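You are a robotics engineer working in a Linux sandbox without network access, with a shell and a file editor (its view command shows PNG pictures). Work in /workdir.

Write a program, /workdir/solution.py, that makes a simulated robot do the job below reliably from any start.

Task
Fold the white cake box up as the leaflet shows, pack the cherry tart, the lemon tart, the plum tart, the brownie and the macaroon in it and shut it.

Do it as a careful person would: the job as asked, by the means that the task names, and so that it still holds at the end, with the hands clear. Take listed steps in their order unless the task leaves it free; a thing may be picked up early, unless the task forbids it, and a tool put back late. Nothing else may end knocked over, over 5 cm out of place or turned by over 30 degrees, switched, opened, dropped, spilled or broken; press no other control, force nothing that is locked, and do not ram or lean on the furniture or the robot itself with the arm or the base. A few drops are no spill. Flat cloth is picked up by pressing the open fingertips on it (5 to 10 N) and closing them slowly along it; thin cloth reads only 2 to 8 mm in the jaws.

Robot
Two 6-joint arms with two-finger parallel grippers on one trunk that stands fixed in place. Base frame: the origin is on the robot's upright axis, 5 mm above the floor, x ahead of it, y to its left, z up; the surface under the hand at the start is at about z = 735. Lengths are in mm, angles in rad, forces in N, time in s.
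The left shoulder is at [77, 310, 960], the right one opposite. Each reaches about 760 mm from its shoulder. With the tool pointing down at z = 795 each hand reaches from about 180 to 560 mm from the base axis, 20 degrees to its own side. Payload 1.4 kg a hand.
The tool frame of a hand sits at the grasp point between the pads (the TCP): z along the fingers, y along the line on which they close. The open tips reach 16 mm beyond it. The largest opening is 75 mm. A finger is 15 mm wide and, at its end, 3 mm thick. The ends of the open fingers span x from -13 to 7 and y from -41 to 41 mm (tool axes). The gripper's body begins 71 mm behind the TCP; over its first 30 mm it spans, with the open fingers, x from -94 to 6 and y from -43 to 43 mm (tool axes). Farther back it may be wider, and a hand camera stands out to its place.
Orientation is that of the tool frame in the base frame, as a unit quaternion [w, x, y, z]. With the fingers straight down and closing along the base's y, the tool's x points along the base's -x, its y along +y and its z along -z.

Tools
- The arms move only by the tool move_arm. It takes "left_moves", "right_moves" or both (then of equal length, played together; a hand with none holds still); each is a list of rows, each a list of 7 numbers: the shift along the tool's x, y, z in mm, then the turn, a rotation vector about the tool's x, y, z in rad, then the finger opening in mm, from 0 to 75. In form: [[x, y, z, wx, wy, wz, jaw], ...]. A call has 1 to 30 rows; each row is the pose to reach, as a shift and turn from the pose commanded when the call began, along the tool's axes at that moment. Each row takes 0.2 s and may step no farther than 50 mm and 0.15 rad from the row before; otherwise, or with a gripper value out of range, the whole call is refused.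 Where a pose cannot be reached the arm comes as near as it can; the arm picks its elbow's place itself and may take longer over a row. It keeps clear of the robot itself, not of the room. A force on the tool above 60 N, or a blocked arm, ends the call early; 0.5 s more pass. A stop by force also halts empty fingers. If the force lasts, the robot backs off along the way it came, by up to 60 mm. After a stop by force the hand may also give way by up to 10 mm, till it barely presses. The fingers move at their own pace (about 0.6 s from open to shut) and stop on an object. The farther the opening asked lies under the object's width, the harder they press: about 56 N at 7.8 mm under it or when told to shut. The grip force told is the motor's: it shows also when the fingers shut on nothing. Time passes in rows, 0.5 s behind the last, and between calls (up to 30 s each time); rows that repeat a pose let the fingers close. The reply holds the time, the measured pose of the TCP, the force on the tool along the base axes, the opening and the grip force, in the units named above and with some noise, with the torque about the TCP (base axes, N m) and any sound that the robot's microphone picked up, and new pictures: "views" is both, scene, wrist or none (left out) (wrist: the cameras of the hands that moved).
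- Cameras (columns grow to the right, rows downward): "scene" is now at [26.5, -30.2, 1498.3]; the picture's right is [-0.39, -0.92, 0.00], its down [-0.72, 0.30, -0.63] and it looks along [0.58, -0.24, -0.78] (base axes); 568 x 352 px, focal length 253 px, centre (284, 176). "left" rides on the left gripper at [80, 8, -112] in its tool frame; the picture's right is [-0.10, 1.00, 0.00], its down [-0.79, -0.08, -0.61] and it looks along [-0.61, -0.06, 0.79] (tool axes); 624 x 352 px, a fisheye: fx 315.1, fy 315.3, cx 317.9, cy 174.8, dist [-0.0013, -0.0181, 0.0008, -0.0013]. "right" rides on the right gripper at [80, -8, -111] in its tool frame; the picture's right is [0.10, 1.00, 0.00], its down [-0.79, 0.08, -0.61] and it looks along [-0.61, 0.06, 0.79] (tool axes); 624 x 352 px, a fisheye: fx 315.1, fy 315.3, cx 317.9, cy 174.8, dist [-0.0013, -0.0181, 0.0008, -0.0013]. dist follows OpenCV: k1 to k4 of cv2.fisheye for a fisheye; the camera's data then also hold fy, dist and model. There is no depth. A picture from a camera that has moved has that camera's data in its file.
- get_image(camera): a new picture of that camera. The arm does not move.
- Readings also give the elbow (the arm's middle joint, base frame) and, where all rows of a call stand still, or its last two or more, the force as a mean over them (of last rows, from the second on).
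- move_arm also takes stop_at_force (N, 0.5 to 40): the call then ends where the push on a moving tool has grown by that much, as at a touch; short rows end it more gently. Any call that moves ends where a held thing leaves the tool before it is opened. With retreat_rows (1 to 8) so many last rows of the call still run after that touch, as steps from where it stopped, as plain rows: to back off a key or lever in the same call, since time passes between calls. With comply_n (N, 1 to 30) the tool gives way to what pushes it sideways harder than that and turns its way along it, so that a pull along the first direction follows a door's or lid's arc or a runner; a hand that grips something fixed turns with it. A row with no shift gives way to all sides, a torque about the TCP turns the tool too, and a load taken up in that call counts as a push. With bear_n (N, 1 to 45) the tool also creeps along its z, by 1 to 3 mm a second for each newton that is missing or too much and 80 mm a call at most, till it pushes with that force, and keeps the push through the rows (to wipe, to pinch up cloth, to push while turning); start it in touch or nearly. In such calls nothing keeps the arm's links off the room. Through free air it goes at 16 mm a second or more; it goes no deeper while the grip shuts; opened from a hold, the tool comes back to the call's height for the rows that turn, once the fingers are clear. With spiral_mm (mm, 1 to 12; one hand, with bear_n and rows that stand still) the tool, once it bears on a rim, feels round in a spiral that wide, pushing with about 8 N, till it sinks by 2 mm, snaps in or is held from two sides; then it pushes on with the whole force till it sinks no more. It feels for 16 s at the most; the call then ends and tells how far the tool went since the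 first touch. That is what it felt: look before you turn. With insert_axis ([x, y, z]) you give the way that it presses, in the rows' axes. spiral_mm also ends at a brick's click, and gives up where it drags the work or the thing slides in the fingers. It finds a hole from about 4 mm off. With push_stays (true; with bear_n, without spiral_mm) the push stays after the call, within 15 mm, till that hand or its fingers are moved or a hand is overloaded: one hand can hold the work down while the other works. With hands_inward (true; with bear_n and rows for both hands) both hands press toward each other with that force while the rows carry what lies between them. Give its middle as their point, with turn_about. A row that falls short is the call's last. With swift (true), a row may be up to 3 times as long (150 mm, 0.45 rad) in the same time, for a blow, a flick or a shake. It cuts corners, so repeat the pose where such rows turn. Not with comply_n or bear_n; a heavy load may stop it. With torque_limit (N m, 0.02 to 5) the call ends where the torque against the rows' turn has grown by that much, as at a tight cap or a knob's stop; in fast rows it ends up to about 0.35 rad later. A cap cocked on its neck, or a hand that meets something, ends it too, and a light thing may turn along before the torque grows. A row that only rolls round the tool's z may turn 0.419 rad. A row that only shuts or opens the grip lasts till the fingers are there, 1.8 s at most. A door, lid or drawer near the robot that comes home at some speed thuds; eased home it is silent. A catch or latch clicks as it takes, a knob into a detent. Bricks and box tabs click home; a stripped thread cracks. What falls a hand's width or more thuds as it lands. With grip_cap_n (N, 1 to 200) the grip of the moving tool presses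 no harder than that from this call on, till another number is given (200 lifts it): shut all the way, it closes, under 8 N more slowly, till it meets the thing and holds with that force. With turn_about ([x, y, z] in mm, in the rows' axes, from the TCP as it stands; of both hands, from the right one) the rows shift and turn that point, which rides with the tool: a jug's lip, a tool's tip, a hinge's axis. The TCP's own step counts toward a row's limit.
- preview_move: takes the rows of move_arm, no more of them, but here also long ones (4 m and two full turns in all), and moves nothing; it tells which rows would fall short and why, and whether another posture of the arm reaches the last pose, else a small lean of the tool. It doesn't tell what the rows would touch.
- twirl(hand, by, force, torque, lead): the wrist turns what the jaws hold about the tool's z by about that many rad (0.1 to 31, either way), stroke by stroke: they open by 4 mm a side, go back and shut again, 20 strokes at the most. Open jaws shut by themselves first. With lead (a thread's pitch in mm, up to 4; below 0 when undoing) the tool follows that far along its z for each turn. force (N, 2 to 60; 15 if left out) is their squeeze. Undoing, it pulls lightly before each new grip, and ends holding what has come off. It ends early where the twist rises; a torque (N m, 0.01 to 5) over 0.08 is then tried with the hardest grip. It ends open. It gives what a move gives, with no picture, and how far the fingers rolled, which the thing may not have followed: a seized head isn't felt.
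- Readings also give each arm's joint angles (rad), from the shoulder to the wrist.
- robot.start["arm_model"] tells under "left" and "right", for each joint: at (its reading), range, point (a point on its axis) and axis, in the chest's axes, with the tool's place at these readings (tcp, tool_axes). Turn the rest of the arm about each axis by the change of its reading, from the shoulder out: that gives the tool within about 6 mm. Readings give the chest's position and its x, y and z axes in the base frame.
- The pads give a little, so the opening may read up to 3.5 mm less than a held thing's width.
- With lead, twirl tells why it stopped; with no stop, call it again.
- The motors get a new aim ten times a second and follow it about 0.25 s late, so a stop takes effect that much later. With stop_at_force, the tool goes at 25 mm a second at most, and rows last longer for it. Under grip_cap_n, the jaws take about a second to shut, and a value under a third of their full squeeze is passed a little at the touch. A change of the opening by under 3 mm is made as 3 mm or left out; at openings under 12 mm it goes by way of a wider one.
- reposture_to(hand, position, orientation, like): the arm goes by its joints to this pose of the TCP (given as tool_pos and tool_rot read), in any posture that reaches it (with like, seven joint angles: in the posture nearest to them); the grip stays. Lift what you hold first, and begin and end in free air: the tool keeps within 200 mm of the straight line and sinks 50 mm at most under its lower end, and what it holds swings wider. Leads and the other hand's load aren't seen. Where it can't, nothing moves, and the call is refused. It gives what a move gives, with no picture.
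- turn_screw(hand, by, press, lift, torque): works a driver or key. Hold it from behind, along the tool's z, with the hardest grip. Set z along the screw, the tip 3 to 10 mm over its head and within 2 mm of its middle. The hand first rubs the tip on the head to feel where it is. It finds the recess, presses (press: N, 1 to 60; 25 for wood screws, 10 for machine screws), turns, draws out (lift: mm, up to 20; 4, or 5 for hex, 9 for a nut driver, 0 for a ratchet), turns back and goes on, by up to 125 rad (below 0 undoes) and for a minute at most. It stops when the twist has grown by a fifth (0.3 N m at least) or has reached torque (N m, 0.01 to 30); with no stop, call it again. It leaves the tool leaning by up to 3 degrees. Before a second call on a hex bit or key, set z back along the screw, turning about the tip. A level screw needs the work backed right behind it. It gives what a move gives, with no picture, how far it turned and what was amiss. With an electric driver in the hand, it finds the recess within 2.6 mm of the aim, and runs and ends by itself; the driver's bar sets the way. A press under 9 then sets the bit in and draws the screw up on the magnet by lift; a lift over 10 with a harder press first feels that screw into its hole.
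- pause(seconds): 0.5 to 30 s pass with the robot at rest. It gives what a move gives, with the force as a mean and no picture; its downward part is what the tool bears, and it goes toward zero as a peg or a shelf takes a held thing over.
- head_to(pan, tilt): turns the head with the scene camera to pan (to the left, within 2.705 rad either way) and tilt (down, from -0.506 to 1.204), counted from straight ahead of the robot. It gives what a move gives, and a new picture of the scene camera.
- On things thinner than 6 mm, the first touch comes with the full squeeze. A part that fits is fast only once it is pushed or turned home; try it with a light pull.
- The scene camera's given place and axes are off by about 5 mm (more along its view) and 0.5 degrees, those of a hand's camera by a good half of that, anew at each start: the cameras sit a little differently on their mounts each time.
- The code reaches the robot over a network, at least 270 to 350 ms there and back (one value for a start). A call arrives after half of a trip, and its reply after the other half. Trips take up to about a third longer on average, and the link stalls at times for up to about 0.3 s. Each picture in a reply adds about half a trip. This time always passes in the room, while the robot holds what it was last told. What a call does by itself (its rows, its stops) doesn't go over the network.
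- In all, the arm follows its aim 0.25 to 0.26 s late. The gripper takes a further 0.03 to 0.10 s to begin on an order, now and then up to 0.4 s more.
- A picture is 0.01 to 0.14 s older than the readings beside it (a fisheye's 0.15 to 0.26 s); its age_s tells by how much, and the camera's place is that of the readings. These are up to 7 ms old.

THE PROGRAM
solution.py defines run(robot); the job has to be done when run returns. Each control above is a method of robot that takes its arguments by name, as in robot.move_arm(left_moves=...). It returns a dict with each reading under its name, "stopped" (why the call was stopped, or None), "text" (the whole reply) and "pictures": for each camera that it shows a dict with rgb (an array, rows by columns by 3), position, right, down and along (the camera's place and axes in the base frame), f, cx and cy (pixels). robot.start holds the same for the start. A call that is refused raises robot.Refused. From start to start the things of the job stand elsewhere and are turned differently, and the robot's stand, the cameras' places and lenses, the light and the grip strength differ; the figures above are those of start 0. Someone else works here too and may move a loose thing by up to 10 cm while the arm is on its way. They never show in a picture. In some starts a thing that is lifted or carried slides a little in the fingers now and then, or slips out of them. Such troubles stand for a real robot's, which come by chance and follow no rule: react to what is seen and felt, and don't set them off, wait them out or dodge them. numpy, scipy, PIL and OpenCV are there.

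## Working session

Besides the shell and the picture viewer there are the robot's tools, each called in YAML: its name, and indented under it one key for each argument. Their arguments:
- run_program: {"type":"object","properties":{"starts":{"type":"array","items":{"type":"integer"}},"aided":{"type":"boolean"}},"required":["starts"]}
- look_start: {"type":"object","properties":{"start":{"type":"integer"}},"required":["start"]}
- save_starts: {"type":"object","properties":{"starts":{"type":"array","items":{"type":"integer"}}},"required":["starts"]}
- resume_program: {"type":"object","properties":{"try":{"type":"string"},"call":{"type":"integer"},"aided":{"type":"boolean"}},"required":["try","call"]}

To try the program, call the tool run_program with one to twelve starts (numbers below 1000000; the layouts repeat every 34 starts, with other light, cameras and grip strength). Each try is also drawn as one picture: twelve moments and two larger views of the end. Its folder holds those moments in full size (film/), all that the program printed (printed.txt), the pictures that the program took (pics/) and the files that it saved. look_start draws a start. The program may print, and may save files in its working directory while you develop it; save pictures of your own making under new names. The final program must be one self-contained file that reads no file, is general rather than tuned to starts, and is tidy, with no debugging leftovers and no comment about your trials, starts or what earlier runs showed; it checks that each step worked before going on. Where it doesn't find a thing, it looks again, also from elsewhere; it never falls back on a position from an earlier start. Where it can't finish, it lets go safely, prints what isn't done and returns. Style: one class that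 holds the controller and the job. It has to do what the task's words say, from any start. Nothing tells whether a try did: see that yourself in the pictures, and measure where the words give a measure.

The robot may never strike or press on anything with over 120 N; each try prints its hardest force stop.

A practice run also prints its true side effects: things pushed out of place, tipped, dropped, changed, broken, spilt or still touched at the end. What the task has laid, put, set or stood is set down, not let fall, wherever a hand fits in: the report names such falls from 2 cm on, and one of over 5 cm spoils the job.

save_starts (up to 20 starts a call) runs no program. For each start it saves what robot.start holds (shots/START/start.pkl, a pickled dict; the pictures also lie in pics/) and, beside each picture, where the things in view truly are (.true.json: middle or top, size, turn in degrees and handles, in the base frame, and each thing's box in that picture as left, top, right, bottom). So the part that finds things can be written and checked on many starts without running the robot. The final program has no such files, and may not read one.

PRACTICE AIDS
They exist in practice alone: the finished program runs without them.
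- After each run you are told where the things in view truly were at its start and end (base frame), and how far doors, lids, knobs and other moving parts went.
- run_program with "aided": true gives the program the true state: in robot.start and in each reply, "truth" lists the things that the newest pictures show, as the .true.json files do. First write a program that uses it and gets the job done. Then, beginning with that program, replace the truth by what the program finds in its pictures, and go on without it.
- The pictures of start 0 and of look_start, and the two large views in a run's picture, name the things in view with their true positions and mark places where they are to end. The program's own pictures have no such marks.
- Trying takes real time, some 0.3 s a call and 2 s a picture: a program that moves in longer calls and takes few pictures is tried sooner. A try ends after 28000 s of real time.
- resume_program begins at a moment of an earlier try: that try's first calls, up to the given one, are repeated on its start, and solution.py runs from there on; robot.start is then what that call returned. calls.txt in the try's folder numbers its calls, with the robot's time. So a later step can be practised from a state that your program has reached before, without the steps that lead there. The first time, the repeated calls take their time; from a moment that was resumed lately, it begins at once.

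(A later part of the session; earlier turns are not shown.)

View /tmp/a.png

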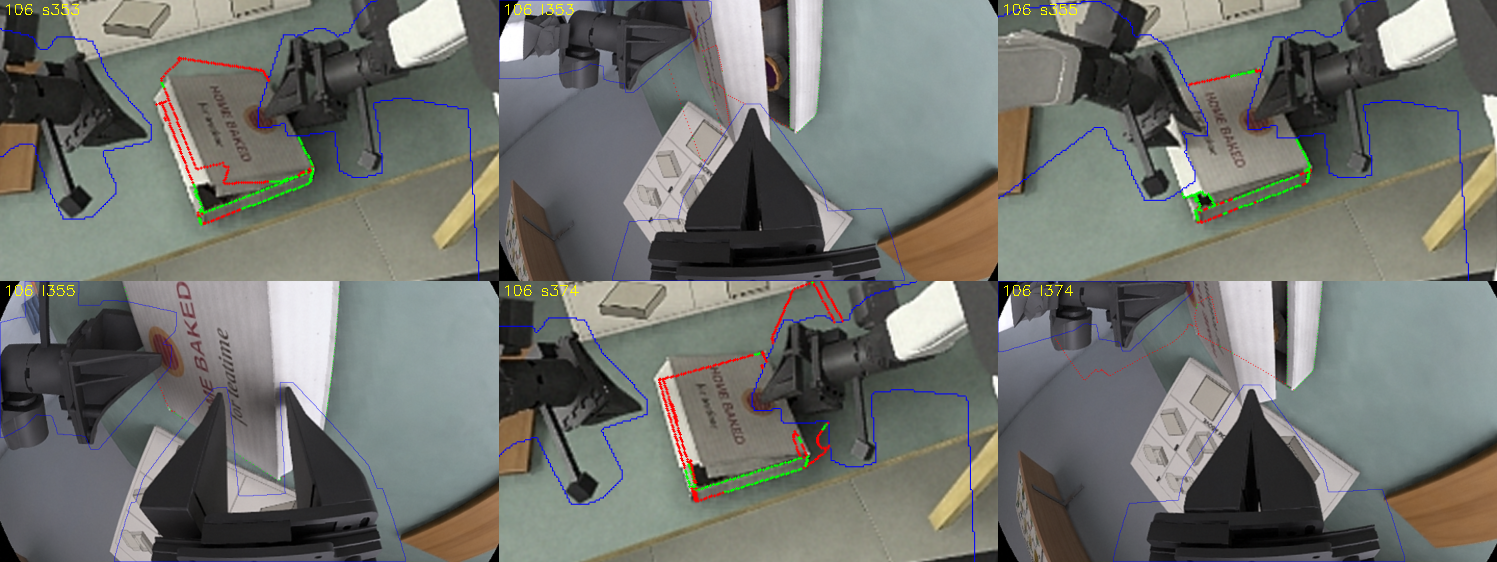

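```bash
cd /workdir/dev; cat > ls.py <<'E'
from ov import *
for pat in sys.argv[1:]:
  for run in runs(pat):
    try: L=load(run)
    except Exception: continue
    for _,r,e in L:
        if e and e.get('tag','').endswith('bring_down') and 'see' in e and not e['see'][2]:
            s,r,e=at(L,e['n']); B=S.inverse(s.crease('back')); w=r['right_gripper_width']
            t=np.array(sorted(S.apply(B@s.tool('right'),S.TIP+np.outer([-.5,.5],[0,w,0]))[:,1:].tolist()))
            tr={k:(round(s.truth[k]['now']) if s.tt.get(k)==s.ncall else None) for k in('back','lid','flap')}
            print(run[5:],e['n'],t[0].round(),'geo',round(90-np.degrees(np.arctan2(t[0,1]-41,-t[0,0]))),'est',[round(s.angle(k)) for k in tr],'true',list(tr.values()))
E
python3 ls.py '148*' '135*' '134*' '131*' 2>&1 | cut -c1-120; sed -n '/def see/,$p' p2_see.py
```

```text
tart100 309 [-34.  56.] geo 66 est [91, 64, 59] true [91, 65, 60]
tart103 323 [-32.  56.] geo 65 est [90, 65, 52] true [91, 64, 51]
tart104 343 [-30.  55.] geo 65 est [91, 62, 53] true [91, 62, 56]
tart106 353 [-35.  56.] geo 67 est [90, 54, 59] true [91, 66, 58]
tart106 374 [-43.  57.] geo 70 est [47, 27, 58] true [90, 70, 59]
tart106 388 [-42.  57.] geo 69 est [91, 68, 58] true [90, 69, 59]
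tart109 370 [-28.  58.] geo 59 est [91, 61, 56] true [91, 61, 54]
tart110 335 [-31.  56.] geo 64 est [90, 65, 56] true [91, 64, 58]
tart110 365 [-45.  56.] geo 71 est [90, 58, 63] true [89, 73, 66]
tart110 390 [-43.  56.] geo 70 est [91, 59, 24] true [88, 75, 23]
tart111 357 [-22.  60.] geo 49 est [90, 57, 61] true [91, 55, 61]
tart11 306 [-35.  52.] geo 73 est [93, 66, 54] true [91, 68, 53]
tart18 316 [-34.  56.] geo 66 est [93, 64, 65] true [91, 66, 62]
tart21 302 [-34.  57.] geo 64 est [92, 65, 57] true [91, 66, 57]
tart28 305 [-34.  55.] geo 67 est [92, 65, 58] true [91, 66, 60]
tart34 326 [-33.  57.] geo 64 est [91, 64, 60] true [91, 64, 61]
tart43 377 [-26.  60.] geo 54 est [90, 60, 53] true [91, 59, 51]
tart57 362 [-31.  58.] geo 61 est [91, 62, 52] true [91, 62, 51]
tart57 385 [-45.  57.] geo 71 est [90, 60, 55] true [86, 88, 89]
tart67 305 [-35.  57.] geo 65 est [92, 64, 66] true [91, 66, 66]
tart17 327 [-32.  51.] geo 73 est [92, 63, 53] true [91, 64, 53]
tart20 350 [-36.  54.] geo 70 est [92, 64, 53] true [91, 65, 54]
tart21 304 [-28.  58.] geo 59 est [91, 61, 63] true [91, 61, 63]
tart22 358 [-26.  55.] geo 63 est [91, 60, 58] true [91, 59, 60]
tart22 379 [-36.  57.] geo 66 est [91, 66, 63] true [88, 70, 61]
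tart24 327 [-36.  56.] geo 67 est [91, 66, 52] true [91, 66, 52]
tart25 294 [-38.  56.] geo 69 est [92, 66, 44] true [91, 67, 51]
tart26 340 [-31.  56.] geo 65 est [90, 64, 53] true [91, 62, 55]
tart28 389 [-27.  55.] geo 62 est [91, 61, 54] true [91, 61, 54]
tart10 284 [-35.  53.] geo 71 est [92, 66, 54] true [91, 67, 54]
tart11 287 [-32.  53.] geo 70 est [93, 64, 61] true [91, 66, 61]
tart12 270 [-32.  55.] geo 66 est [91, 63, 60] true [91, 63, 59]
tart13 279 [-36.  53.] geo 71 est [92, 66, 61] true [91, 67, 61]
tart15 274 [-35.  55.] geo 68 est [93, 63, 55] true [91, 65, 53]
tart19 280 [-36.  55.] geo 69 est [92, 66, 54] true [91, 67, 54]
tart3 314 [-38.  54.] geo 71 est [93, 66, 54] true [91, 68, 51]
tart33 273 [-32.  57.] geo 63 est [91, 63, 62] true [91, 64, 61]
tart36 269 [-37.  55.] geo 70 est [92, 66, 41] true [91, 67, 41]
tart41 296 [-39.  57.] geo 68 est [92, 68, 57] true [91, 69, 57]
tart8 323 [-35.  56.] geo 66 est [92, 65, 60] true [91, 66, 59]
    def see(self, reply, *changed, highest=111.):
        """Updates the filter from a reply's pictures, after the named creases have changed to angles up to the highest."""
        views = self.views(reply['pictures'])
        skip = [index for name in changed for index in self.carried(name)]
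        self.loosen(4, 2)
        for name in NAMES[1:]:
            self.P[CREASE[name], CREASE[name]] += 2. * (self.angle(name) > FLAT)
        starts, unknown = [self.x], set(HANDS) & set(reply['pictures']) - self.calibrated
        for hand in unknown:
            wrist = np.eye(len(self.x))[OFFSETS[hand]][3:5]
            starts += [self.x + polar(size, angle) @ wrist for size in (.08, .16) for angle in range(0, 360, 45)]
        x, _, tally = max((self.fit(views, start, (24, 16, 10, 6, 4), skip) for start in starts), key=lambda fit: fit[2].sum(1) @ [1, -.5])
        scene = [view for view in views if view[0] == 'scene']
        if scene and tally[0].sum() < .75 * tally[1].sum():
            self.loosen(50, 20)
            for start in self.likely_states(scene[0], self.x[5] + np.radians(np.arange(-45, 46, 3)), 260, skip)[:3]:
                start = self.fit(scene, start, (12, 6), skip)[0]
                other, _, count = self.fit(views, start, (12, 8, 6, 4), skip)
                if count.sum(1) @ [1, -.5] > tally.sum(1) @ [1, -.5]:
                    x, tally = other, count
        expected = {name: (self.angle(name), 8) for name in changed}
        guesses = [{}] + [{name: angle} for name in changed[1:] for angle in GUESSES.get(name, ())]
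        fits = (self.settle(views, x, changed, highest, **guess) for guess in guesses)
        x, P, tally = max(fits, key=lambda fit: fit[2].sum(1) @ [1, -.4])
        if not self.sound(tally, .65 if unknown else .45):
            self.loosen(**expected)
            raise Trouble('the box does not look as it should')
        self.x, self.P = x, P
        return tally

    @staticmethod
    def apex_near(picture, pixel, reach):
        """The end of the dark finger that points up towards this pixel, and its contrast."""
        left, top = np.round(pixel).astype(int) - reach
        grey = cv2.resize(picture['rgb'][top:top + 2 * reach + 8, left:left + 2 * reach + 1].astype(np.float32).mean(2), None,
                          fx=4, fy=4, interpolation=cv2.INTER_CUBIC)
        dark, light = np.percentile(grey[-12:], 8), np.percentile(grey[:4 * reach], 25)
        count, labels = cv2.connectedComponents((grey < (dark + light) / 2).astype(np.uint8))
        rows, columns = np.nonzero(labels == np.bincount(labels[-1], labels[-1] > 0, count).argmax())
        end = [columns[rows <= rows.min() + 8].mean() + .5, rows.min()]
        return np.array([left, top]) + np.array(end) / 4 - .5, (light - dark) * (rows.min() > 0)

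    def find_fingertips(self, hand, picture):
        """Learns where the camera sits against the fingertips, from a picture of them over the white card."""
        self.mount[hand] = np.zeros(3)
        to_camera = inverse(self.camera(hand, picture)) @ self.tool(hand)
        tips = np.array([[6.5, s * (self.reading[hand + '_gripper_width'] / 2 + 1.9), 16] for s in (1, -1)])
        pixels = project(picture, apply(to_camera, tips))
        seen, contrast = zip(*(self.apex_near(picture, self.apex_near(picture, pixel, 28)[0], 12) for pixel in pixels))
        J = np.stack([(project(picture, apply(to_camera, tips - e)) - pixels).ravel() for e in np.eye(3)], 1)
        off = (seen - pixels).ravel()
        mount = np.linalg.solve(J.T @ J + .04 * np.eye(3), J.T @ off)
        good = min(contrast) > 40 and np.abs(J @ mount - off).max() < 1.8 and np.abs(mount).max() < 15
        self.mount[hand] = mount * good
        return good
```

```bash
cd /workdir/dev; cat > ls2.py <<'E'
from ov import *
for pat in sys.argv[1:]:
  for run in runs(pat):
    try: L=load(run)
    except Exception: continue
    for _,r,e in L:
        if e and e.get('tag','').endswith('bring_down') and 'see' in e and not e['see'][2]:
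            out=[]
            for ch in ((),('lid',)):
                s,r,e=at(L,e['n'],after=False); s.loosen(lid=(66,5))
                try: t=S.CakeBoxPacker.see(s,r,*ch); out.append((round(s.angle('lid')),round(s.angle('flap')),round(float(t[0].sum()/t[1].sum()),2)))
                except S.Trouble: out.append('fail')
            tr=[round(s.truth[k]['now']) for k in('lid','flap')]
            if any(o=='fail' or abs(o[0]-tr[0])>2 or o[2]<.7 for o in out): print(run[9:],e['n'],out,tr)
E
python3 ls2.py '148*' '135*' '134*' '131*' 2>&1 | cut -c1-120; sed -n '/def settle/,/def see/p' p2_see.py
```

```text
104 343 [(64, 53, 0.89), (65, 53, 0.8)] [62, 56]
110 390 [(72, 24, 0.91), (73, 23, 0.92)] [75, 23]
111 357 [(59, 61, 0.82), (57, 61, 0.8)] [55, 61]
57 362 [(63, 52, 0.88), (66, 52, 0.8)] [62, 51]
57 385 [(64, 54, 0.63), (90, 54, 0.69)] [88, 89]
22 358 [(65, 59, 0.76), (90, 58, 0.65)] [59, 60]
22 379 [(67, 63, 0.77), (93, 64, 0.56)] [70, 61]
26 340 [(65, 53, 0.89), (64, 53, 0.88)] [62, 55]
    def settle(self, views, x, changed, highest, **guess):
        """The fit after a scan of the changed creases, which starts from guessed angles for some of them."""
        x = x.copy()
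        x[[CREASE[name] for name in guess]] = list(guess.values())
        for name in changed:
            x[CREASE[name]] = self.scan(views, x, name, highest)
            self.loosen(**{name: (x[CREASE[name]], 8 if guess else 4)})
        return self.fit(views, x, (10, 8, 6, 4, 3) if guess else (6, 4, 3))

    @staticmethod
    def sound(tally, share=.45):
        """Whether enough of the edges that should show were found."""
        return tally[0].sum() > max(25, share * tally[1].sum())

    def see(self, reply, *changed, highest=111.):
```

```bash
cd /workdir/dev; sed -i 's/back=(90, 2), lid=(58, 6))/back=(90, 2), lid=(65, 5))/' p7_shut.py; ./mk.sh; W=170 ./nt.sh 148_107 195 240;  W=170 ./nt.sh 148_104 318 345
```

```text
197 level -3.7 P30 11,10,10,5
198 bend flap plan 36 lift 58 19.2
199 see 0.74 flap=11 
200 bend flap plan 83 jaw 33 w 49 g 9.4
201 see 0.73 flap=40 
202 bend flap plan 112 jaw 37 w 35 g 0.1
203 see 0.75 flap=59 
203 FOLD THE BACK WALL UP ((left -30 25 -90 38) (wingR r-1/9/-33)) room 19 cpu 0
211 see 0.88 back=29 ERR flap 59/50
215 SLIDE [408.3 -171. 196.5] -> [415. -75. 185.]
215 grip (sideR r+1/0/0 0) 13 of 13
220 FAIL the box does not look as it should ['make_room:2225', 'make_room:1685', 'slide:2227', 'slide:1590', 'see:2211', 'see:898']
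227 FAIL the box is not seen as it should be ['look_again:2130']
232 FAIL the box is not seen as it should be ['look_again:2130']
237 FAIL the box is not seen as it should be ['look_again:2130']
237 END t 986 cpu 81
318 grip 7 42.1 40.6 2.0
321 macaroon in [415. -82.] err [-8. -1. 2. 0.] tilt 0
321 SHUT THE LID (l+1/0/8 r-1/0/12) room 26 cpu 0
323 FAIL the box does not look as it should ['shut:2082', 'bring_down:2058', 'hover:1064', 'see:2211', 'see:898']
325 see 0.66 back=19 lid=13 flap=48 ERR back 19/31 ERR lid 13/-1 ERR flap 48/56
326 see 0.71 back=30 lid=-1 flap=48 
326 SHUT THE LID (l+1/0/18 r-1/0/22) room 29 cpu 0
328 FAIL the box does not look as it should ['shut:2082', 'bring_down:2058', 'hover:1064', 'see:2211', 'see:898']
330 see 0.68 back=24 lid=7 flap=51 ERR back 24/31 ERR lid 7/-1 ERR flap 51/56
331 see 0.79 back=29 lid=0 flap=55 
331 SHUT THE LID (l+1/0/28 r-1/0/28) room 34 cpu 0
333 FAIL the box does not look as it should ['shut:2082', 'bring_down:2058', 'hover:1064', 'see:2211', 'see:898']
335 see 0.65 back=18 lid=13 flap=51 ERR back 18/31 ERR lid 13/-1 ERR flap 51/56
336 see 0.74 back=28 lid=2 flap=50 
336 SHUT THE LID (l+1/0/0 r-1/0/28) room 21 cpu 0
338 see 0.47 
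339 see 0.69 
343 see 0.90 moved [1.3 6.6 -0.6] ERR bearR 89/95
345 see 0.83 moved [4.3 -17.4 -1.1] 
```

```bash
cd /workdir/dev; rm -f /tmp/*.png; python3 ov.py 3 .8 148_107:sr:216,219 148_107:s:223 148_104:sr:322 148_104:sr:338; python3 - <<'E'
from ov import *
L=load('../runs/148_start107') if 0 else load(runs('148_start107')[0])
for n in range(214,228):
    s,r,e=at(L,n); b=s.truth['white cake box']; print(n,e['tag'],list(r.get('pictures',{})),s.x[S.PLACE]*[1,1,57.3],b['centre'],b['yaw'],b['tilt'],[(round(s.angle(k)),round(s.truth[k]['now'])) for k in('back','lid')],r['right_gripper_width'])
E
```

```text
214 raise_back/lift_off/park [] [ 408.3 -171.   196.5] [407.0, -171.0, 751.0] -163.0 0 [(29, 29), (0, 0)] 75.0
215 raise_back/lift_off/park [] [ 408.3 -171.   196.5] [407.0, -171.0, 751.0] -163.0 0 [(29, 29), (0, 0)] 75.0
216 slide/slide/hover [] [ 408.3 -171.   196.5] [407.0, -171.0, 751.0] -163.0 0 [(29, 29), (0, 0)] 44.1
217 slide/slide/hover ['scene', 'right'] [ 408.1 -170.7  196.6] [407.0, -171.0, 751.0] -163.0 0 [(29, 29), (0, 0)] 44.1
218 make_room/slide/slide [] [ 408.1 -170.7  196.6] [407.0, -171.0, 752.0] -163.0 0 [(29, 28), (0, 0)] 2.5
219 make_room/slide/slide [] [415. -75. 185.] [393.0, -129.0, 765.0] -177.0 9 [(29, 28), (0, 0)] 2.7
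220 make_room/slide/slide ['scene', 'right'] [415. -75. 185.] [395.0, -127.0, 751.0] -179.0 0 [(29, 23), (0, 0)] 43.9
221 failed/let_go/lift_off [] [415. -75. 185.] [395.0, -127.0, 751.0] -179.0 0 [(29, 23), (0, 0)] 61.9
222 let_go/lift_off/park [] [415. -75. 185.] [395.0, -127.0, 751.0] -179.0 0 [(29, 23), (0, -2)] 74.9Traceback (most recent call last):
  File "<stdin>", line 4, in <module>
KeyError: 'right_gripper_width'
```

View /tmp/a.png

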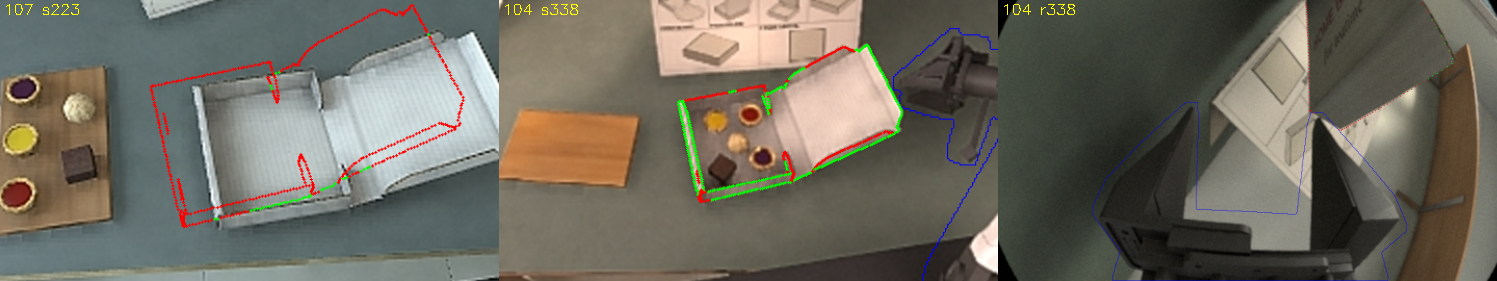

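```bash
cd /workdir/dev; rm -f /tmp/*.png; python3 ov.py 2 1 148_107:SR:217,220; sed -n '1,/def settle/p' p2_see.py
```

```text
    # ------------------------------------------------------------------ the box's model

    def box(self, x=None):
        return nudged(np.eye(4), np.r_[(self.x if x is None else x)[:5], 0]) @ pose(
            rotation(UP * (self.x if x is None else x)[5]))

    def angle(self, name):
        return self.x[CREASE[name]]

    def panel_poses(self, x=None):
        """Each panel's pose in the box frame."""
        x = self.x if x is None else x
        poses = {'floor': np.eye(4)}
        for name in NAMES[1:]:
            parent, point, away, _ = PANELS[name]
            point = np.array([*point, CARD / 2])
            R = rotation(np.array([away[1], -away[0], 0]) * np.radians(x[CREASE[name]]))
            poses[name] = poses[parent] @ pose(R, point - R @ point)
        return poses

    @staticmethod
    def carried(name):
        """Indices of a panel and of all that hang on it."""
        return [NAMES.index(name)] + [i for other in NAMES if PANELS[other][0] == name
                                      for i in CakeBoxPacker.carried(other)]

    @staticmethod
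    def rim_points(locked=False):
        """Points round each panel: its index, u, v, the outward normal and the panel beyond (-1 at a cut edge).

        Once the front wall is locked, its inner wall and the slots no longer stand out.
        """
        rows = []
        for index, name in enumerate(NAMES):
            for outline in [PANELS[name][3]] * (name != 'inner' or not locked) + SLOTS * (name == 'floor' and not locked):
                outline = np.array(outline, float)
                for a, b in zip(outline, np.roll(outline, -1, 0)):
                    count = int(np.linalg.norm(b - a) / 4 + .1)
                    normal = unit([b[1] - a[1], a[0] - b[0]])
                    points = a + np.outer((np.arange(count) + .5) / max(count, 1), b - a)
                    beyond = np.full(count, -1)
                    for i, other in enumerate(NAMES):
                        beyond[inside(PANELS[other][3], points + .5 * normal) & (i != index)] = i
                    rows += [(index, *point, *normal, i) for point, i in zip(points, beyond)]
        return np.array(rows)

    def visible_rims(self, eye, x):
        """The cut edges and outlining creases that an eye sees, in the box frame: panel index, point, normal, tangent."""
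        poses = np.array(list(self.panel_poses(x).values()))
        eyes = np.array([apply(inverse(M), eye) for M in poses])
        over = eyes[:, 2] > CARD / 2
        index, beyond = self.rims[:, [0, 5]].astype(int).T
        rims = self.rims[(beyond < 0) | (eyes[index, 2] < -5) & over[beyond]]
        index = rims[:, 0].astype(int)
        flat = np.c_[rims[:, 1:3], CARD * over[index]]
        sight = unit(eyes[index] - flat)
        facing = (sight[:, :2] * rims[:, 3:5]).sum(1) > 0
        points = np.einsum('nij,nj->ni', poses[index, :3, :3], flat) + poses[index, :3, 3]
        normals = np.einsum('nij,nj->ni', poses[index, :3, :3], np.c_[rims[:, 3:5], facing * (.5 - over[index]) * 2])
        seen = facing | (np.abs(sight[:, 2]) > .08)
        for i, name in enumerate(NAMES):
            local = apply(inverse(poses[i]), points)
            t = (eyes[i, 2] - CARD / 2) / (eyes[i, 2] - local[:, 2] + 1e-9)
            behind = np.flatnonzero((t > 0) & (t < .997) & (index != i) & seen)
            hits = eyes[i] + t[behind, None] * (local[behind] - eyes[i])
            seen[behind[inside(PANELS[name][3], hits)]] = False
        return index[seen], points[seen], normals[seen], np.cross(poses[index, :3, 2], normals)[seen]

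    # ------------------------------------------------------------------ seeing

    def camera(self, name, picture, x=None):
        """A camera's true pose."""
        x = self.x if x is None else x
        axes = np.transpose([picture['right'], picture['down'], picture['along']])
        told = pose(Rotation.from_matrix(axes).as_matrix(), picture['position'])
        if name == 'scene':
            return nudged(told, x[SLACK[name]])
        return self.tool(name, x) @ pose(p=self.mount[name]) @ inverse(self.read_tool(name)) @ told

    @staticmethod
    def hand_parts(jaw):
        """Convex parts of a hand, in its tool frame."""
        return [(FINGER + [0, jaw / 2, 0]) * [1, s, 1] for s in (1, -1)] + BODY

    def hidden(self, name, picture):
        """The pixels that the robot itself covers."""
        mask = np.zeros(picture['rgb'].shape[:2], np.uint8)
        to_camera = inverse(self.camera(name, picture))
        for hand in HANDS:
            parts = self.hand_parts(self.reading[hand + '_gripper_width'])
            parts = [apply(self.tool(hand), part) for part in (parts[:3] if hand == name else parts)]
            if hand != name:
                points = self.forward(hand, self.joints(hand))[2]
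                ball = corners((-36, -36, -36), (36, 36, 36))
                parts += [np.vstack([a + ball, b + ball]) for a, b in zip(points[:-1], points[1:])]
            for part in parts:
                part = apply(to_camera, part)
                share = np.linspace(0, 1, 4)[:, None, None, None]
                part = (part[:, None] * share + part[None] * (1 - share)).reshape(-1, 3)
                part = part[part[:, 2] > 20]
                if len(part) > 2:
                    pixels = np.clip(project(picture, part), -3000, 3000).astype(np.int32)
                    cv2.fillConvexPoly(mask, cv2.convexHull(pixels), 1)
        grow = 5 if name == 'scene' else 11
        return cv2.dilate(mask, np.ones((grow, grow), np.uint8)).astype(np.float32)

    @staticmethod
    def whiteness(picture):
        rgb = picture['rgb'].astype(np.float32)
        return np.log(cv2.GaussianBlur((rgb.min(2) + rgb.mean(2)) / 2, (0, 0), .7) + 60)

    def view_of_rims(self, name, picture, mask, x):
        """The rim points in a picture: panel index, base-frame point, pixel, outward pixel normal, weight."""
        camera, box = self.camera(name, picture, x), self.box(x)
        index, points, normals, tangents = self.visible_rims(apply(inverse(box), camera[:3, 3]), x)
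        to_camera = inverse(camera) @ box
        local = apply(to_camera, points)
        pixels = project(picture, local)
        along = project(picture, apply(to_camera, points + tangents)) - pixels
        across = unit(np.c_[along[:, 1], -along[:, 0]])
        across *= np.sign(((project(picture, apply(to_camera, points + normals)) - pixels) * across).sum(1))[:, None]
        keep = np.all((pixels > 3) & (pixels < np.array(mask.shape[::-1]) - 4), 1) & (unit(local)[:, 2] > .5)
        keep[keep] = mask[pixels[keep, 1].astype(int), pixels[keep, 0].astype(int)] == 0
        weight = np.minimum(1, np.linalg.norm(along, axis=1) * 4 / 3)
        return index[keep], apply(box, points[keep]), pixels[keep], across[keep], weight[keep]

    @staticmethod
    def edges_near(white, mask, pixels, across, reach):
        """For each pixel the way to the nearest good drop from card to background, and its strength."""
        steps = np.arange(-reach - 2, reach + 3.)
        line = pixels[:, None] + steps[None, :, None] * across[:, None]
        aside = 1.5 * np.c_[-across[:, 1], across[:, 0]][:, None]
        profile = (sample(white, line) + sample(white, line + aside) + sample(white, line - aside)) / 3
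        drop = (profile[:, :-2] - profile[:, 2:]) * (sample(mask, line)[:, 1:-1] == 0)
        peak = (drop[:, 1:-1] >= drop[:, :-2]) & (drop[:, 1:-1] > drop[:, 2:])
        merit = peak * np.minimum(drop[:, 1:-1], .2) * (1 - .5 * (steps[2:-2] / reach) ** 2)
        best, row = merit.argmax(1), np.arange(len(pixels))
        a, b, c = drop[row, best], drop[row, best + 1], drop[row, best + 2]
        way = steps[2:-2][best] + np.clip(.5 * (a - c) / (a - 2 * b + c - 1e-9), -.5, .5)
        return way, np.clip((b - .04) / .08, 0, 1) * (merit.max(1) > 0)

    def edge_jacobian(self, name, picture, x, index, points, pixels, across):
        """How far each rim pixel moves along its normal for each part of the state."""
        camera, box = self.camera(name, picture, x), self.box(x)
        to_camera = inverse(camera)
        slope = np.stack([((project(picture, apply(to_camera, points + .1 * e)) - pixels) * across).sum(1) * 10
                          for e in np.eye(3)], 1)
        J = np.zeros((len(points), len(x)))
        J[:, BOX] = np.c_[slope, np.cross(points - box[:3, 3], slope)]
        centre = camera[:3, 3] if name == 'scene' else self.tool(name, x)[:3, 3]
        J[:, SLACK[name]] = -np.c_[slope, np.cross(points - centre, slope)]
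        if name != 'scene':
            J[:, OFFSETS[name]] = J[:, SLACK[name]] @ self.forward(name, self.joints(name))[1]
        for crease, M in list(self.panel_poses(x).items())[1:]:
            _, point, away, _ = PANELS[crease]
            axis, point = (box @ M)[:3, :3] @ [away[1], -away[0], 0], apply(box @ M, [*point, CARD / 2])
            swing = (np.cross(axis, points - point) * slope).sum(1) * np.pi / 180
            J[:, CREASE[crease]] = swing * np.isin(index, self.carried(crease))
        return J

    def fit(self, views, x, reaches, skip=()):
        """Fits the state to the card's edges in the views, starting from x and leaving out the panels to skip.

        Returns the state, its covariance, and for each panel the weight of its rim that was found and in view.
        """
        prior = np.linalg.inv(self.P)
        tally = np.zeros((2, len(NAMES)))
        for reach in reaches:
            parts = []
            for name, picture, white, mask in views:
                index, points, pixels, across, weight = self.view_of_rims(name, picture, mask, x)
                if len(index):
                    near = max(2, reach // 3) if name == 'scene' else reach
                    way, strength = self.edges_near(white, mask, pixels, across, near)
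                    J = self.edge_jacobian(name, picture, x, index, points, pixels, across)
                    parts.append((J, way, strength, weight * ~np.isin(index, skip), index, np.full(len(way), near)))
            if not parts:
                return self.x, self.P, tally
            J, way, strength, weight, index, near = (np.concatenate(part) for part in zip(*parts))
            step = np.zeros(len(x))
            for share in (1, 1 / 2, 1 / 3, 1 / 4, 1 / 4):
                w = strength * weight / (1 + ((way - J @ step) / (share * near + .3)) ** 2) ** 2 / np.maximum(2, near / 2) ** 2
                information = J.T @ (J * w[:, None]) + prior
                step = np.linalg.solve(information, J.T @ (w * way) - prior @ (x - self.x))
            x = x + step
        found = (strength > .2) & (np.abs(way - J @ step) < 1.5)
        tally = np.array([np.bincount(index, weight * found, len(NAMES)), np.bincount(index, weight, len(NAMES))])
        return x, np.linalg.inv(information), tally

    def views(self, pictures):
        return [(name, picture, self.whiteness(picture), self.hidden(name, picture))
                for name, picture in pictures.items()]

    def loosen(self, shift=0., turn=0., **creases):
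        """Tells the filter that the box may have slid, or that creases are near new angles: name=(angle, spread)."""
        self.P[PLACE, PLACE] += np.array([shift, shift, np.radians(turn)]) ** 2
        for name, (angle, spread) in creases.items():
            i = CREASE[name]
            self.P[i] = self.P[:, i] = 0
            self.x[i], self.P[i, i] = angle, spread ** 2

    def scan(self, views, x, name, highest):
        """The angle of a crease at which the edges of what it carries show best."""
        def merit(angle):
            trial, total = x.copy(), -((angle - x[CREASE[name]]) / 40) ** 2
            trial[CREASE[name]] = angle
            for camera, picture, white, mask in views:
                index, _, pixels, across, weight = self.view_of_rims(camera, picture, mask, trial)
                own = np.isin(index, self.carried(name))
                if own.any():
                    way, strength = self.edges_near(white, mask, pixels[own], across[own], 4)
                    total += weight[own] @ (strength * np.exp(-way ** 2 / (1.5 if camera == 'scene' else 6)) - .3)
            return total

        return max(np.arange(0., highest, 2), key=merit)

    def settle(self, views, x, changed, highest, **guess):
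```

View /tmp/a.png

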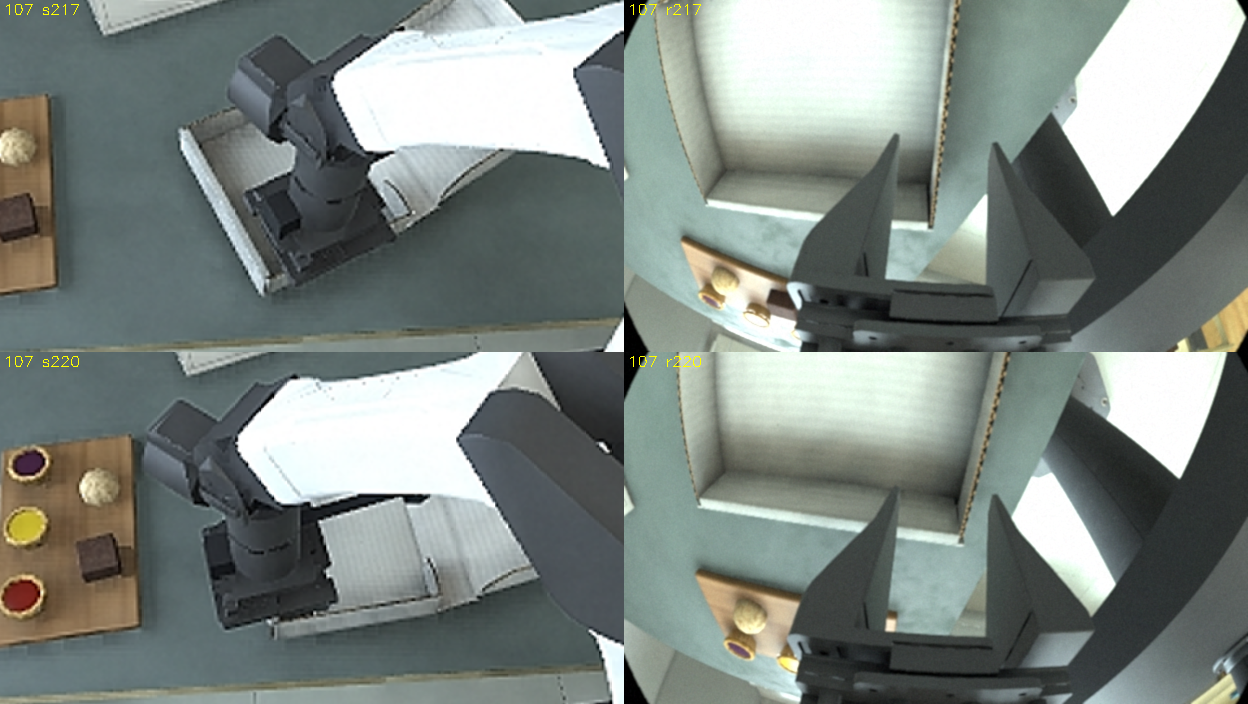

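```bash
cd /workdir/dev; python3 - <<'E'
from ov import *
L=load(runs('148_start107')[0])
for n in range(217,221):
    s,r,e=at(L,n); print(n,S.gap(s.goal['right'].pose,s.tool('right'))*[1,1,1,57,57,57],s.tool('right')[:3,3],r['right_ft_force'],r['right_moment'],r['right_grasp_force']); print('   ',[l for l in r['text'].split('\n') if not l.startswith(('left','right','chest','head','t:'))][:3][0][:200])
E
cat p3_survey.py | sed -n '1,60p'; ls ../runs/148_start107/ ../runs/148_start107/film
```

```text
217 [-0.2  0.2 -1.3  0.3  0.2 -0.1] [ 314.7 -198.1  834.1] [0.3, -0.8, -0.5] [0.0, -0.01, 0.0] 0.1

    def calibrate(self, hand):
        """Learns a hand's true pose from two looks at the box, before that hand first works."""
        if hand in self.calibrated:
            return
        found, brightest = False, self.robot.start['pictures'][hand]['rgb']
        spot = min(apply(self.box(), [[0, -110, 0], [0, 0, 0]]), key=lambda point: np.linalg.norm(point - PARKED[hand].pose[:3, 3]))
        looks = [(205, (0, 40, -40, 80, -80)), (260, (70, -70, 40, -40, 0)), (190, (-30, 30, 0)), (200, (30, 60, -60, 0))]
        for count, (distance, rolls) in enumerate(looks):
            if found and count > 1:
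                break
            vantage = self.vantage(hand, spot, distance, rolls)
            self.park(OTHER[hand])
            reply = self.travel(hand, vantage, 75., hold=2, views='both')
            brightest = np.maximum(brightest, reply['pictures'][hand]['rgb'])
            found = found or self.find_fingertips(hand, {**reply['pictures'][hand], 'rgb': brightest})
            self.see(reply)
            self.learn_white(self.views({hand: reply['pictures'][hand]})[0])
        self.calibrated.add(hand)

    # ------------------------------------------------------------------ the table and what is on it

    def from_above(self, view, places, height):
        """A picture's colours at places on a level plane, and which of the places it shows."""
        name, picture, _, mask = view
        local = apply(inverse(self.camera(name, picture)), np.dstack([places, np.full(places.shape[:2], height)]))
        pixels = project(picture, local)
        shown = np.all((pixels > 1) & (pixels < np.array(mask.shape[::-1]) - 2), -1) & (unit(local)[..., 2] > .5)
        return sample(picture['rgb'].astype(np.float32), pixels), shown & (sample(mask, pixels) == 0)

    def likely_states(self, view, yaws, reach=np.inf, skip=()):
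        """For each yaw the state within reach in which the box's outline best matches the scene's edges, the best first."""
        possible = (self.table > 20) & (np.linalg.norm(GRID - self.x[:2], axis=2) < reach)
        rgb, shown = self.from_above(view, GRID, self.x[2] + CARD)
        slope = -np.dstack(np.gradient(self.whiteness({'rgb': rgb}))) * shown[..., None]
        slope = cv2.GaussianBlur(slope / np.maximum(np.linalg.norm(slope, axis=2, keepdims=True), .05), (0, 0), 1.)
        found = []
        for yaw in yaws:
            x = self.x.copy()
            x[5] = yaw
            eye, level = apply(inverse(self.box(x)), view[1]['position']), self.box(x)[:2, :3].T
            index, points, normals, _ = self.visible_rims(eye, x)
            normals[np.isin(index, skip)] /= 3
            points = eye + (points - eye) * (eye[2] - CARD) / (eye[2] - points[:, 2:])
            kernel = np.zeros((201, 201, 2), np.float32)
            np.add.at(kernel, tuple(np.clip(np.round(points @ level / CELL + 100), 0, 200).astype(int).T), normals @ level)
            match = sum(cv2.filter2D(slope[..., i], -1, kernel[..., i], borderType=cv2.BORDER_CONSTANT) for i in (0, 1))
            x[:2] = GRID[possible][match[possible].argmax()]
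            found.append((match[possible].max() / len(points), x))
        return [x for _, x in sorted(found, key=lambda item: -item[0])]

    def map_table(self, view):
        """Finds the table's top, the pastry board and whatever else stands on the table."""
        rgb, shown = self.from_above(view, GRID, self.x[2])
        blank = np.zeros(shown.shape, bool)
        blank[tuple(np.clip(cells(self.box_points())[:, ::-1].round(), 0, np.array(blank.shape) - 1).astype(int).T)] = True
        blank = grown(blank, 3)
        tint = np.log(cv2.GaussianBlur(rgb, (0, 0), .8) + 6)
        red, green, blue = np.moveaxis(tint - np.median(tint[blank & shown], 0), 2, 0)
        greenness = green - .7 * red - .3 * blue
../runs/148_start107/:
calls.txt
film
film.png
log.pkl
notes.txt
pics
printed.txt
solution.py

../runs/148_start107/film:
00_0s.png
01_96s.png
02_208s.png
03_416s.png
04_517s.png
05_633s.png
06_775s.png
07_824s.png
08_873s.png
09_924s.png
10_958s.png
11_987s.pngTraceback (most recent call last):
  File "<stdin>", line 4, in <module>
IndexError: list index out of range
```

```bash
cd /workdir/dev; python3 - <<'E'
from ov import *
L=load(runs('148_start107')[0])
for n in range(217,221):
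    s,r,e=at(L,n); print(n,S.gap(s.goal['right'].pose,s.tool('right'))*[1,1,1,57,57,57],s.tool('right')[:3,3],r['right_ft_force'],r['right_moment'],r['right_grasp_force'],r['right_elbow'])
    P=s.box_points(); P=P[P[:,2]>s.x[2]+60]
    print('   clearance',s.clearance('right',s.goal['right'],P))
s,r,e=at(L,218)
M=s.tool('right'); print(S.apply(S.inverse(s.box())@M,[[80,0,-112],[95,0,-98],[0,0,0]]))
E
grep -h -A1 "SLIDE" ../runs/1[34][1458]_start*/notes.txt | grep grip | awk '$1>190' | awk '{print $3,$4,$5}' | sort | uniq -c
```

```text
217 [-0.2  0.2 -1.3  0.3  0.2 -0.1] [ 314.7 -198.1  834.1] [0.3, -0.8, -0.5] [0.0, -0.01, 0.0] 0.1 [125.0, -260.0, 1218.1]
   clearance 60.0
218 [ 0.1  0.3 -0.4  0.1 -0.1 -0. ] [ 314.6 -197.8  783. ] [-1.0, 0.2, -0.5] [-0.04, -0.15, 0.0] 28.2 [153.8, -240.9, 1208.1]
   clearance 59.404273778887955
219 [-20.  -40.4  12.7  -9.    3.7  -1.8] [ 297.9 -123.5  796.1] [-5.3, -9.3, 6.5] [0.14, -0.3, 0.02] 27.4 [172.7, -182.1, 1182.0]
   clearance 59.404273778887955
220 [-0.4 -1.7 -1.6 -0.3  0.   0.2] [317.6 -84.8 833.8] [0.5, -0.4, -0.8] [0.03, -0.02, 0.01] 0.0 [158.1, -195.0, 1193.1]
   clearance 60.0
[[ 97.7  79.4 145.5]
 [ 97.6  94.4 131.5]
 [ 97.3  -0.8  33.6]]
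      2 (sideL r+1/0/0 0)
     75 (sideR r+1/0/0 0)
```

```bash
cd /workdir/dev; cat > /tmp/t.py <<'E'
from ov import *
L=load(runs('148_start107')[0])
for _,r,e in L:
  if e and 'see' in e and e['n']>=220 and e['n']<229:
   for ch in ((),('back',)):
    s,r,e=at(L,e['n'],after=False)
    s.sound=lambda t,sh=0:True
    t=S.CakeBoxPacker.see(s,r,*ch); print(e['n'],list(r['pictures']),ch,s.x[S.PLACE]*[1,1,57.3],round(s.angle('back')),round(s.angle('lid')),t.sum(1))
s,r,e=at(L,223,after=False); v=s.views(r['pictures'])
for x in s.likely_states(v[0],s.x[5]+np.radians(np.arange(-45,46,3)),260)[:5]: print(x[S.PLACE]*[1,1,57.3])
E
PYTHONPATH=. python3 /tmp/t.py
```

```text
Traceback (most recent call last):
  File "/tmp/t.py", line 1, in <module>
    from ov import *
  File "/workdir/dev/ov.py", line 3, in <module>
    from logs import *
  File "/workdir/dev/logs.py", line 2, in <module>
    import numpy as np, cv2
ModuleNotFoundError: No module named 'cv2'
```

```bash
cd /workdir/dev; cp /tmp/t.py t_.py; python3 t_.py
```

```text
220 ['scene', 'right'] () [419.5 -92.2 180.4] 29 0 [ 34.2 188.5]
220 ['scene', 'right'] ('back',) [405.6 -95.5 180.8] 26 0 [ 70.5 250.5]
223 ['scene'] () [397.5 -88.8 181. ] 29 0 [ 69.7 222.2]
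223 ['scene'] ('back',) [397.5 -96.7 180.5] 17 0 [109.6 221.2]
224 ['scene', 'right'] () [ 397.6 -107.4  180.7] 29 0 [159. 427.]
224 ['scene', 'right'] ('back',) [ 397.3 -107.4  180.6] 19 0 [191.7 435. ]
226 ['scene', 'left'] () [396.7 -75.2 180. ] 30 0 [163.7 522.5]
226 ['scene', 'left'] ('back',) [396.3 -81.5 180.3] 17 0 [206.1 552.6]
228 ['scene'] () [397.5 -88.9 180.9] 30 0 [ 70.7 222.2]
228 ['scene'] ('back',) [397.4 -96.7 180.5] 17 0 [114.4 220.8]
[ 364. -164.  179.]
[ 360. -164.  182.]
[ 324. -144.  188.]
[ 364. -156.  176.]
[ 312. -148.  191.]
```

```bash
cd /workdir/dev; rm -f /tmp/*.png; cat > t_.py <<'E'
from ov import *
L=load(runs('148_start107')[0])
s,r,e=at(L,223,after=False); v=s.views(r['pictures'])
print({k:(round(s.angle(k)),round(s.truth[k]['now'])) for k in S.NAMES[1:]})
ims=[]
for place,back in (((395,-127,np.radians(181)),23),((364,-164,np.radians(179)),29)):
    x=s.x.copy(); x[S.PLACE]=place; x[S.CREASE['back']]=back
    ims.append(s.overlay('scene',r['pictures']['scene'],x,3)[430:900,600:1350])
sheet(ims,2,'/tmp/a.png',1,['a','b'])
E
python3 t_.py
```

```text
{'front': (88, 89), 'top': (88, 90), 'inner': (91, 89), 'back': (29, 23), 'lid': (0, -2), 'flap': (58, 50), 'sideR': (88, 92), 'fearR': (93, 90), 'bearR': (89, 88), 'wingR': (92, 90), 'sideL': (91, 89), 'fearL': (90, 90), 'bearL': (89, 89), 'wingL': (93, 93)}
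```

View /tmp/a.png

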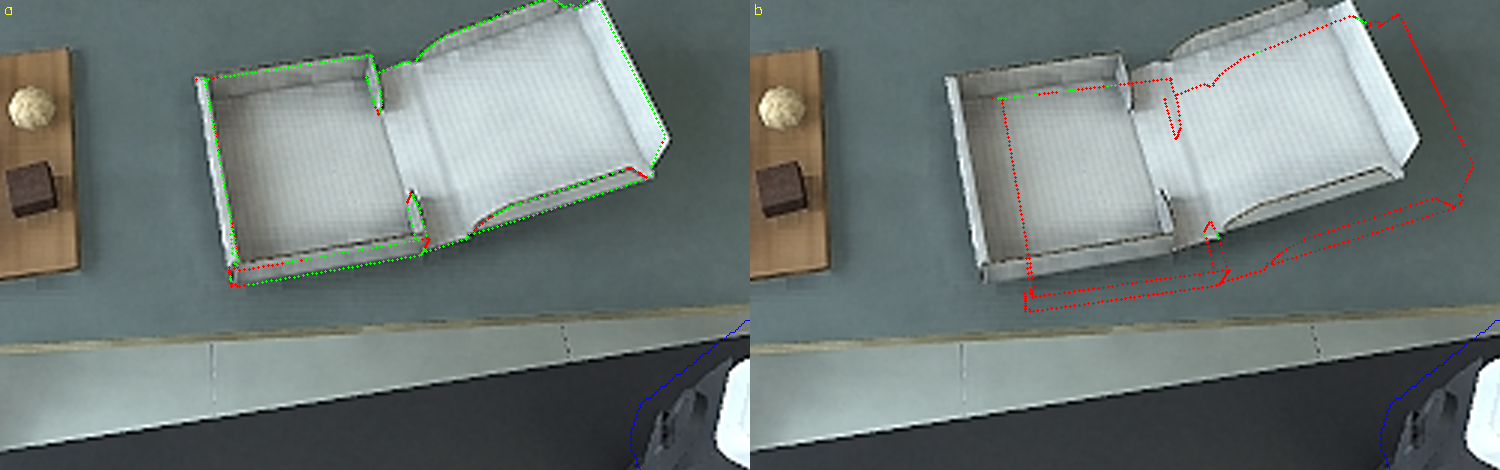

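```bash
cd /workdir/dev; rm -f /tmp/*.png; cat > t_.py <<'E'
from ov import *
from solution import *
L=load(runs('148_start107')[0])
self,r,e=at(L,223,after=False); view=self.views(r['pictures'])[0]
print(sample(self.table,cells(np.array([[395,-127.]]))[None]))
rgb, shown = self.from_above(view, GRID, self.x[2] + CARD)
slope = -np.dstack(np.gradient(self.whiteness({'rgb': rgb}))) * shown[..., None]
slope = cv2.GaussianBlur(slope / np.maximum(np.linalg.norm(slope, axis=2, keepdims=True), .05), (0, 0), 1.)
ims=[]
for place,back in (((415,-75),29),((415,-75),23),((395,-127),29),((395,-127),23)):
    x = self.x.copy(); x[5]=np.radians(181); x[:2]=place; x[CREASE['back']]=back
    eye, level = apply(inverse(self.box(x)), view[1]['position']), self.box(x)[:2, :3].T
    index, points, normals, _ = self.visible_rims(eye, x)
    points = eye + (points - eye) * (eye[2] - CARD) / (eye[2] - points[:, 2:])
    kernel = np.zeros((201, 201, 2), np.float32)
    np.add.at(kernel, tuple(np.clip(np.round(points @ level / CELL + 100), 0, 200).astype(int).T), normals @ level)
    match = sum(cv2.filter2D(slope[..., i], -1, kernel[..., i], borderType=cv2.BORDER_CONSTANT) for i in (0, 1))/len(points)
    m=match*(np.linalg.norm(GRID-x[:2],axis=2)<260)*(self.table>20)
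    pk=np.argwhere((m==cv2.dilate(m,np.ones((7,7))))&(m>0)); pk=sorted(pk.tolist(),key=lambda p:-m[tuple(p)])[:6]
    print(place,back,[(*GRID[tuple(p)].astype(int).tolist(),round(float(m[tuple(p)]),2)) for p in pk])
E
python3 t_.py
```

```text
[[151.6]]
(415, -75) 29 [(364, -164, 0.2), (352, -124, 0.16), (332, -20, 0.16), (524, -16, 0.16), (324, 36, 0.14), (324, -148, 0.14)]
(415, -75) 23 [(368, -168, 0.19), (364, -124, 0.18), (396, -128, 0.16), (356, -92, 0.15), (336, 36, 0.15), (344, -20, 0.15)]
(395, -127) 29 [(360, -132, 0.22), (396, -128, 0.18), (352, -92, 0.17), (328, -132, 0.17), (332, -88, 0.16), (332, 40, 0.15)]
(395, -127) 23 [(396, -128, 0.28), (368, -128, 0.24), (360, -88, 0.18), (328, -132, 0.16), (340, 40, 0.15), (332, -88, 0.13)]
```

```bash
cd /workdir/dev; sed -n '60,100p' p3_survey.py; cat > t_find.py <<'E'
"""re-finding the box after a wrong prior"""
from ov import *
import time
rng=np.random.default_rng(0); res=[]; t0=time.time()
for run in runs(sys.argv[1]):
    L=load(run); es=[e for _,r,e in L if e and 'see' in e and not e['see'][2] and e['n']>8 and 'scene' in r['pictures'] and 'tuck' not in e['tag']]
    for e in es[::int(sys.argv[2])]:
        s,r,e=at(L,e['n']); 
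        if s.tt.get('white cake box')!=s.ncall: continue
        true=np.array(s.truth['white cake box']['centre'][:2])
        if np.linalg.norm(s.x[:2]-true)>8: continue
        good=s.x[S.PLACE].copy(); s,r,e=at(L,e['n'],after=False)
        s.x[S.PLACE]=good+[*S.polar(rng.uniform(30,100),rng.uniform(0,360)),rng.uniform(-.3,.3)]
        if s.angle('back')>15: s.x[S.CREASE['back']]+=rng.uniform(-6,6)
        try: S.CakeBoxPacker.see(s,r); o='ok' if np.linalg.norm(s.x[:2]-good[:2])<8 else 'WRONG'
        except S.Trouble: o='lost'
        stage='lid' if s.angle('back')>15 else 'walls' if s.angle('front')>60 else 'flat'
        res.append((stage,len(r['pictures']),o))
        if o=='WRONG': print(run[9:],e['n'],e['tag'],s.x[S.PLACE]-good)
from collections import Counter
print(sorted(Counter(res).items()),(time.time()-t0)/len(res))
E
timeout 550 python3 t_find.py '148*' 5
```

```text
        greenness = green - .7 * red - .3 * blue
        greenness /= np.percentile(greenness[grown(blank, 8) & ~blank & shown], 65)
        bare = opened((greenness > .5) & shown, 2)
        bare &= largest_patch(grown(bare, 2) | blank)
        top = convex(bare)
        board = convex(largest_patch(opened((red - green > .15) & top, 2)))
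        if not board.any():
            raise Trouble('the pastry board is not to be seen')
        doubtful = shown & ~blank & ~grown(board, 3) & (GRID[..., 0] < self.x[0])
        top &= beyond_edge(top * np.where(doubtful, np.clip(greenness - .65, -.25, .25), .05))
        standing = opened(top & shown & ~bare & ~blank & ~grown(board, 3), 6)
        self.board, self.table, self.free = board, depth(top), depth(~board & ~standing & (GRID[..., 0] > 130))
        foot = GRID[standing & grown(~standing, 1) & (GRID[..., 0] < 850)][::4]
        leaning_back = [[*place + .35 * z * unit(place), self.x[2] + z] for place in foot for z in range(10, 280, 30)]
        self.scenery = {'standing': np.reshape(leaning_back, (-1, 3)),
                        'board': np.insert(GRID[::3, ::3][board[::3, ::3]], 2, self.x[2] + 36, 1)}

    def survey(self):
        """Parks the arms, finds the flat blank and maps the table, turning the head if need be."""
        self.move(speed=250, **{hand: [Way(self.forward(hand, q)[0], 75.) for q in np.linspace(
            self.joints(hand), self.solve(hand, PARKED[hand].pose), 12)] for hand in HANDS})
        for pan in (-.15, -.5, .25, -.15):
            self.park(*HANDS)
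            views = self.views(self.call('head_to', pan=pan, tilt=1.)['pictures'])
            self.loosen(100, 45)
            x, P, tally = self.fit(views, self.likely_states(views[0], np.radians(np.arange(0, 360, 3)))[0], (12, 9, 6, 6))
            if self.sound(tally):
                self.x, self.P = x, P
                with suppress(Trouble):
                    return self.take_stock(views[0])
        raise Trouble('the flat box and the pastries are not to be seen')

    def take_stock(self, view):
        """Maps the table and finds the pastries; the map is made anew once a hand has seen how high the table is."""
        self.map_table(view)
        self.calibrate('right')
        self.map_table(view)
        self.learn_white(view)
        self.find_pastries(view)
        with suppress(Trouble):
            self.calibrate('left')
106 123 bend/approach/hover [307.1 133.9   0. ]
[(('flat', 2, 'WRONG'), 1), (('flat', 2, 'lost'), 3), (('flat', 2, 'ok'), 16), (('lid', 1, 'lost'), 4), (('lid', 1, 'ok'), 2), (('lid', 2, 'lost'), 6), (('lid', 2, 'ok'), 6), (('walls', 2, 'lost'), 4), (('walls', 2, 'ok'), 6)] 0.9551447331905365
```

```bash
cd /workdir/dev; python3 - <<'E'
p='p3_survey.py'; t=open(p).read()
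a=t.index('    def likely_states'); b=t.index('    def map_table')
t=t[:a]+'''    def likely_states(self, view, yaws, reach=np.inf, skip=()):
        """For each yaw the state within reach in which the box's outline best matches the scene's edges, the best first.

        The outline is matched layer by layer, each against the picture as seen from above at that height.
        """
        @cache
        def slopes(height):
            rgb, shown = self.from_above(view, GRID, self.x[2] + height)
            slope = -np.dstack(np.gradient(self.whiteness({'rgb': rgb}))) * shown[..., None]
            return cv2.GaussianBlur(slope / np.maximum(np.linalg.norm(slope, axis=2, keepdims=True), .05), (0, 0), 1.)

        possible, found = (self.table > 20) & (np.linalg.norm(GRID - self.x[:2], axis=2) < reach), []
        for yaw in yaws:
            x, match = self.x.copy(), 0.
            x[5] = yaw
            eye, level = apply(inverse(self.box(x)), view[1]['position']), self.box(x)[:2, :3].T
            index, points, normals, tangents = self.visible_rims(eye, x)
            layers = CARD + 45 * np.round(points[:, 2] / 45)
            spots, out, along = ((eye + (own - eye) * ((eye[2] - layers) / (eye[2] - own[:, 2]))[:, None]) @ level
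                                 for own in (points, points + normals, points + tangents))
            across = (along - spots)[:, ::-1] * [1, -1]
            across *= (np.sign((across * (out - spots)).sum(1)) / (1 + 2 * np.isin(index, skip)))[:, None]
            for height in set(layers):
                kernel, own = np.zeros((201, 201, 2), np.float32), layers == height
                np.add.at(kernel, tuple(np.clip(np.round(spots[own] / CELL + 100), 0, 200).astype(int).T), across[own])
                match += sum(cv2.filter2D(slopes(height)[..., i], -1, kernel[..., i], borderType=cv2.BORDER_CONSTANT) for i in (0, 1))
            x[:2] = GRID[possible][match[possible].argmax()]
            found.append((match[possible].max() / len(points), x))
        return [x for _, x in sorted(found, key=lambda item: -item[0])]

'''+t[b:]
open(p,'w').write(t)
p='p0_head.py'; t=open(p).read(); t=t.replace('from functools import partial','from functools import cache, partial'); open(p,'w').write(t)
E
./mk.sh; timeout 550 python3 t_find.py '148*' 5
```

```text
106 388 attempt/shut/bring_down [318.4 168.7   0. ]
[(('flat', 2, 'lost'), 2), (('flat', 2, 'ok'), 18), (('lid', 1, 'ok'), 6), (('lid', 2, 'WRONG'), 1), (('lid', 2, 'lost'), 2), (('lid', 2, 'ok'), 9), (('walls', 2, 'ok'), 10)] 1.5787698527177174
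```

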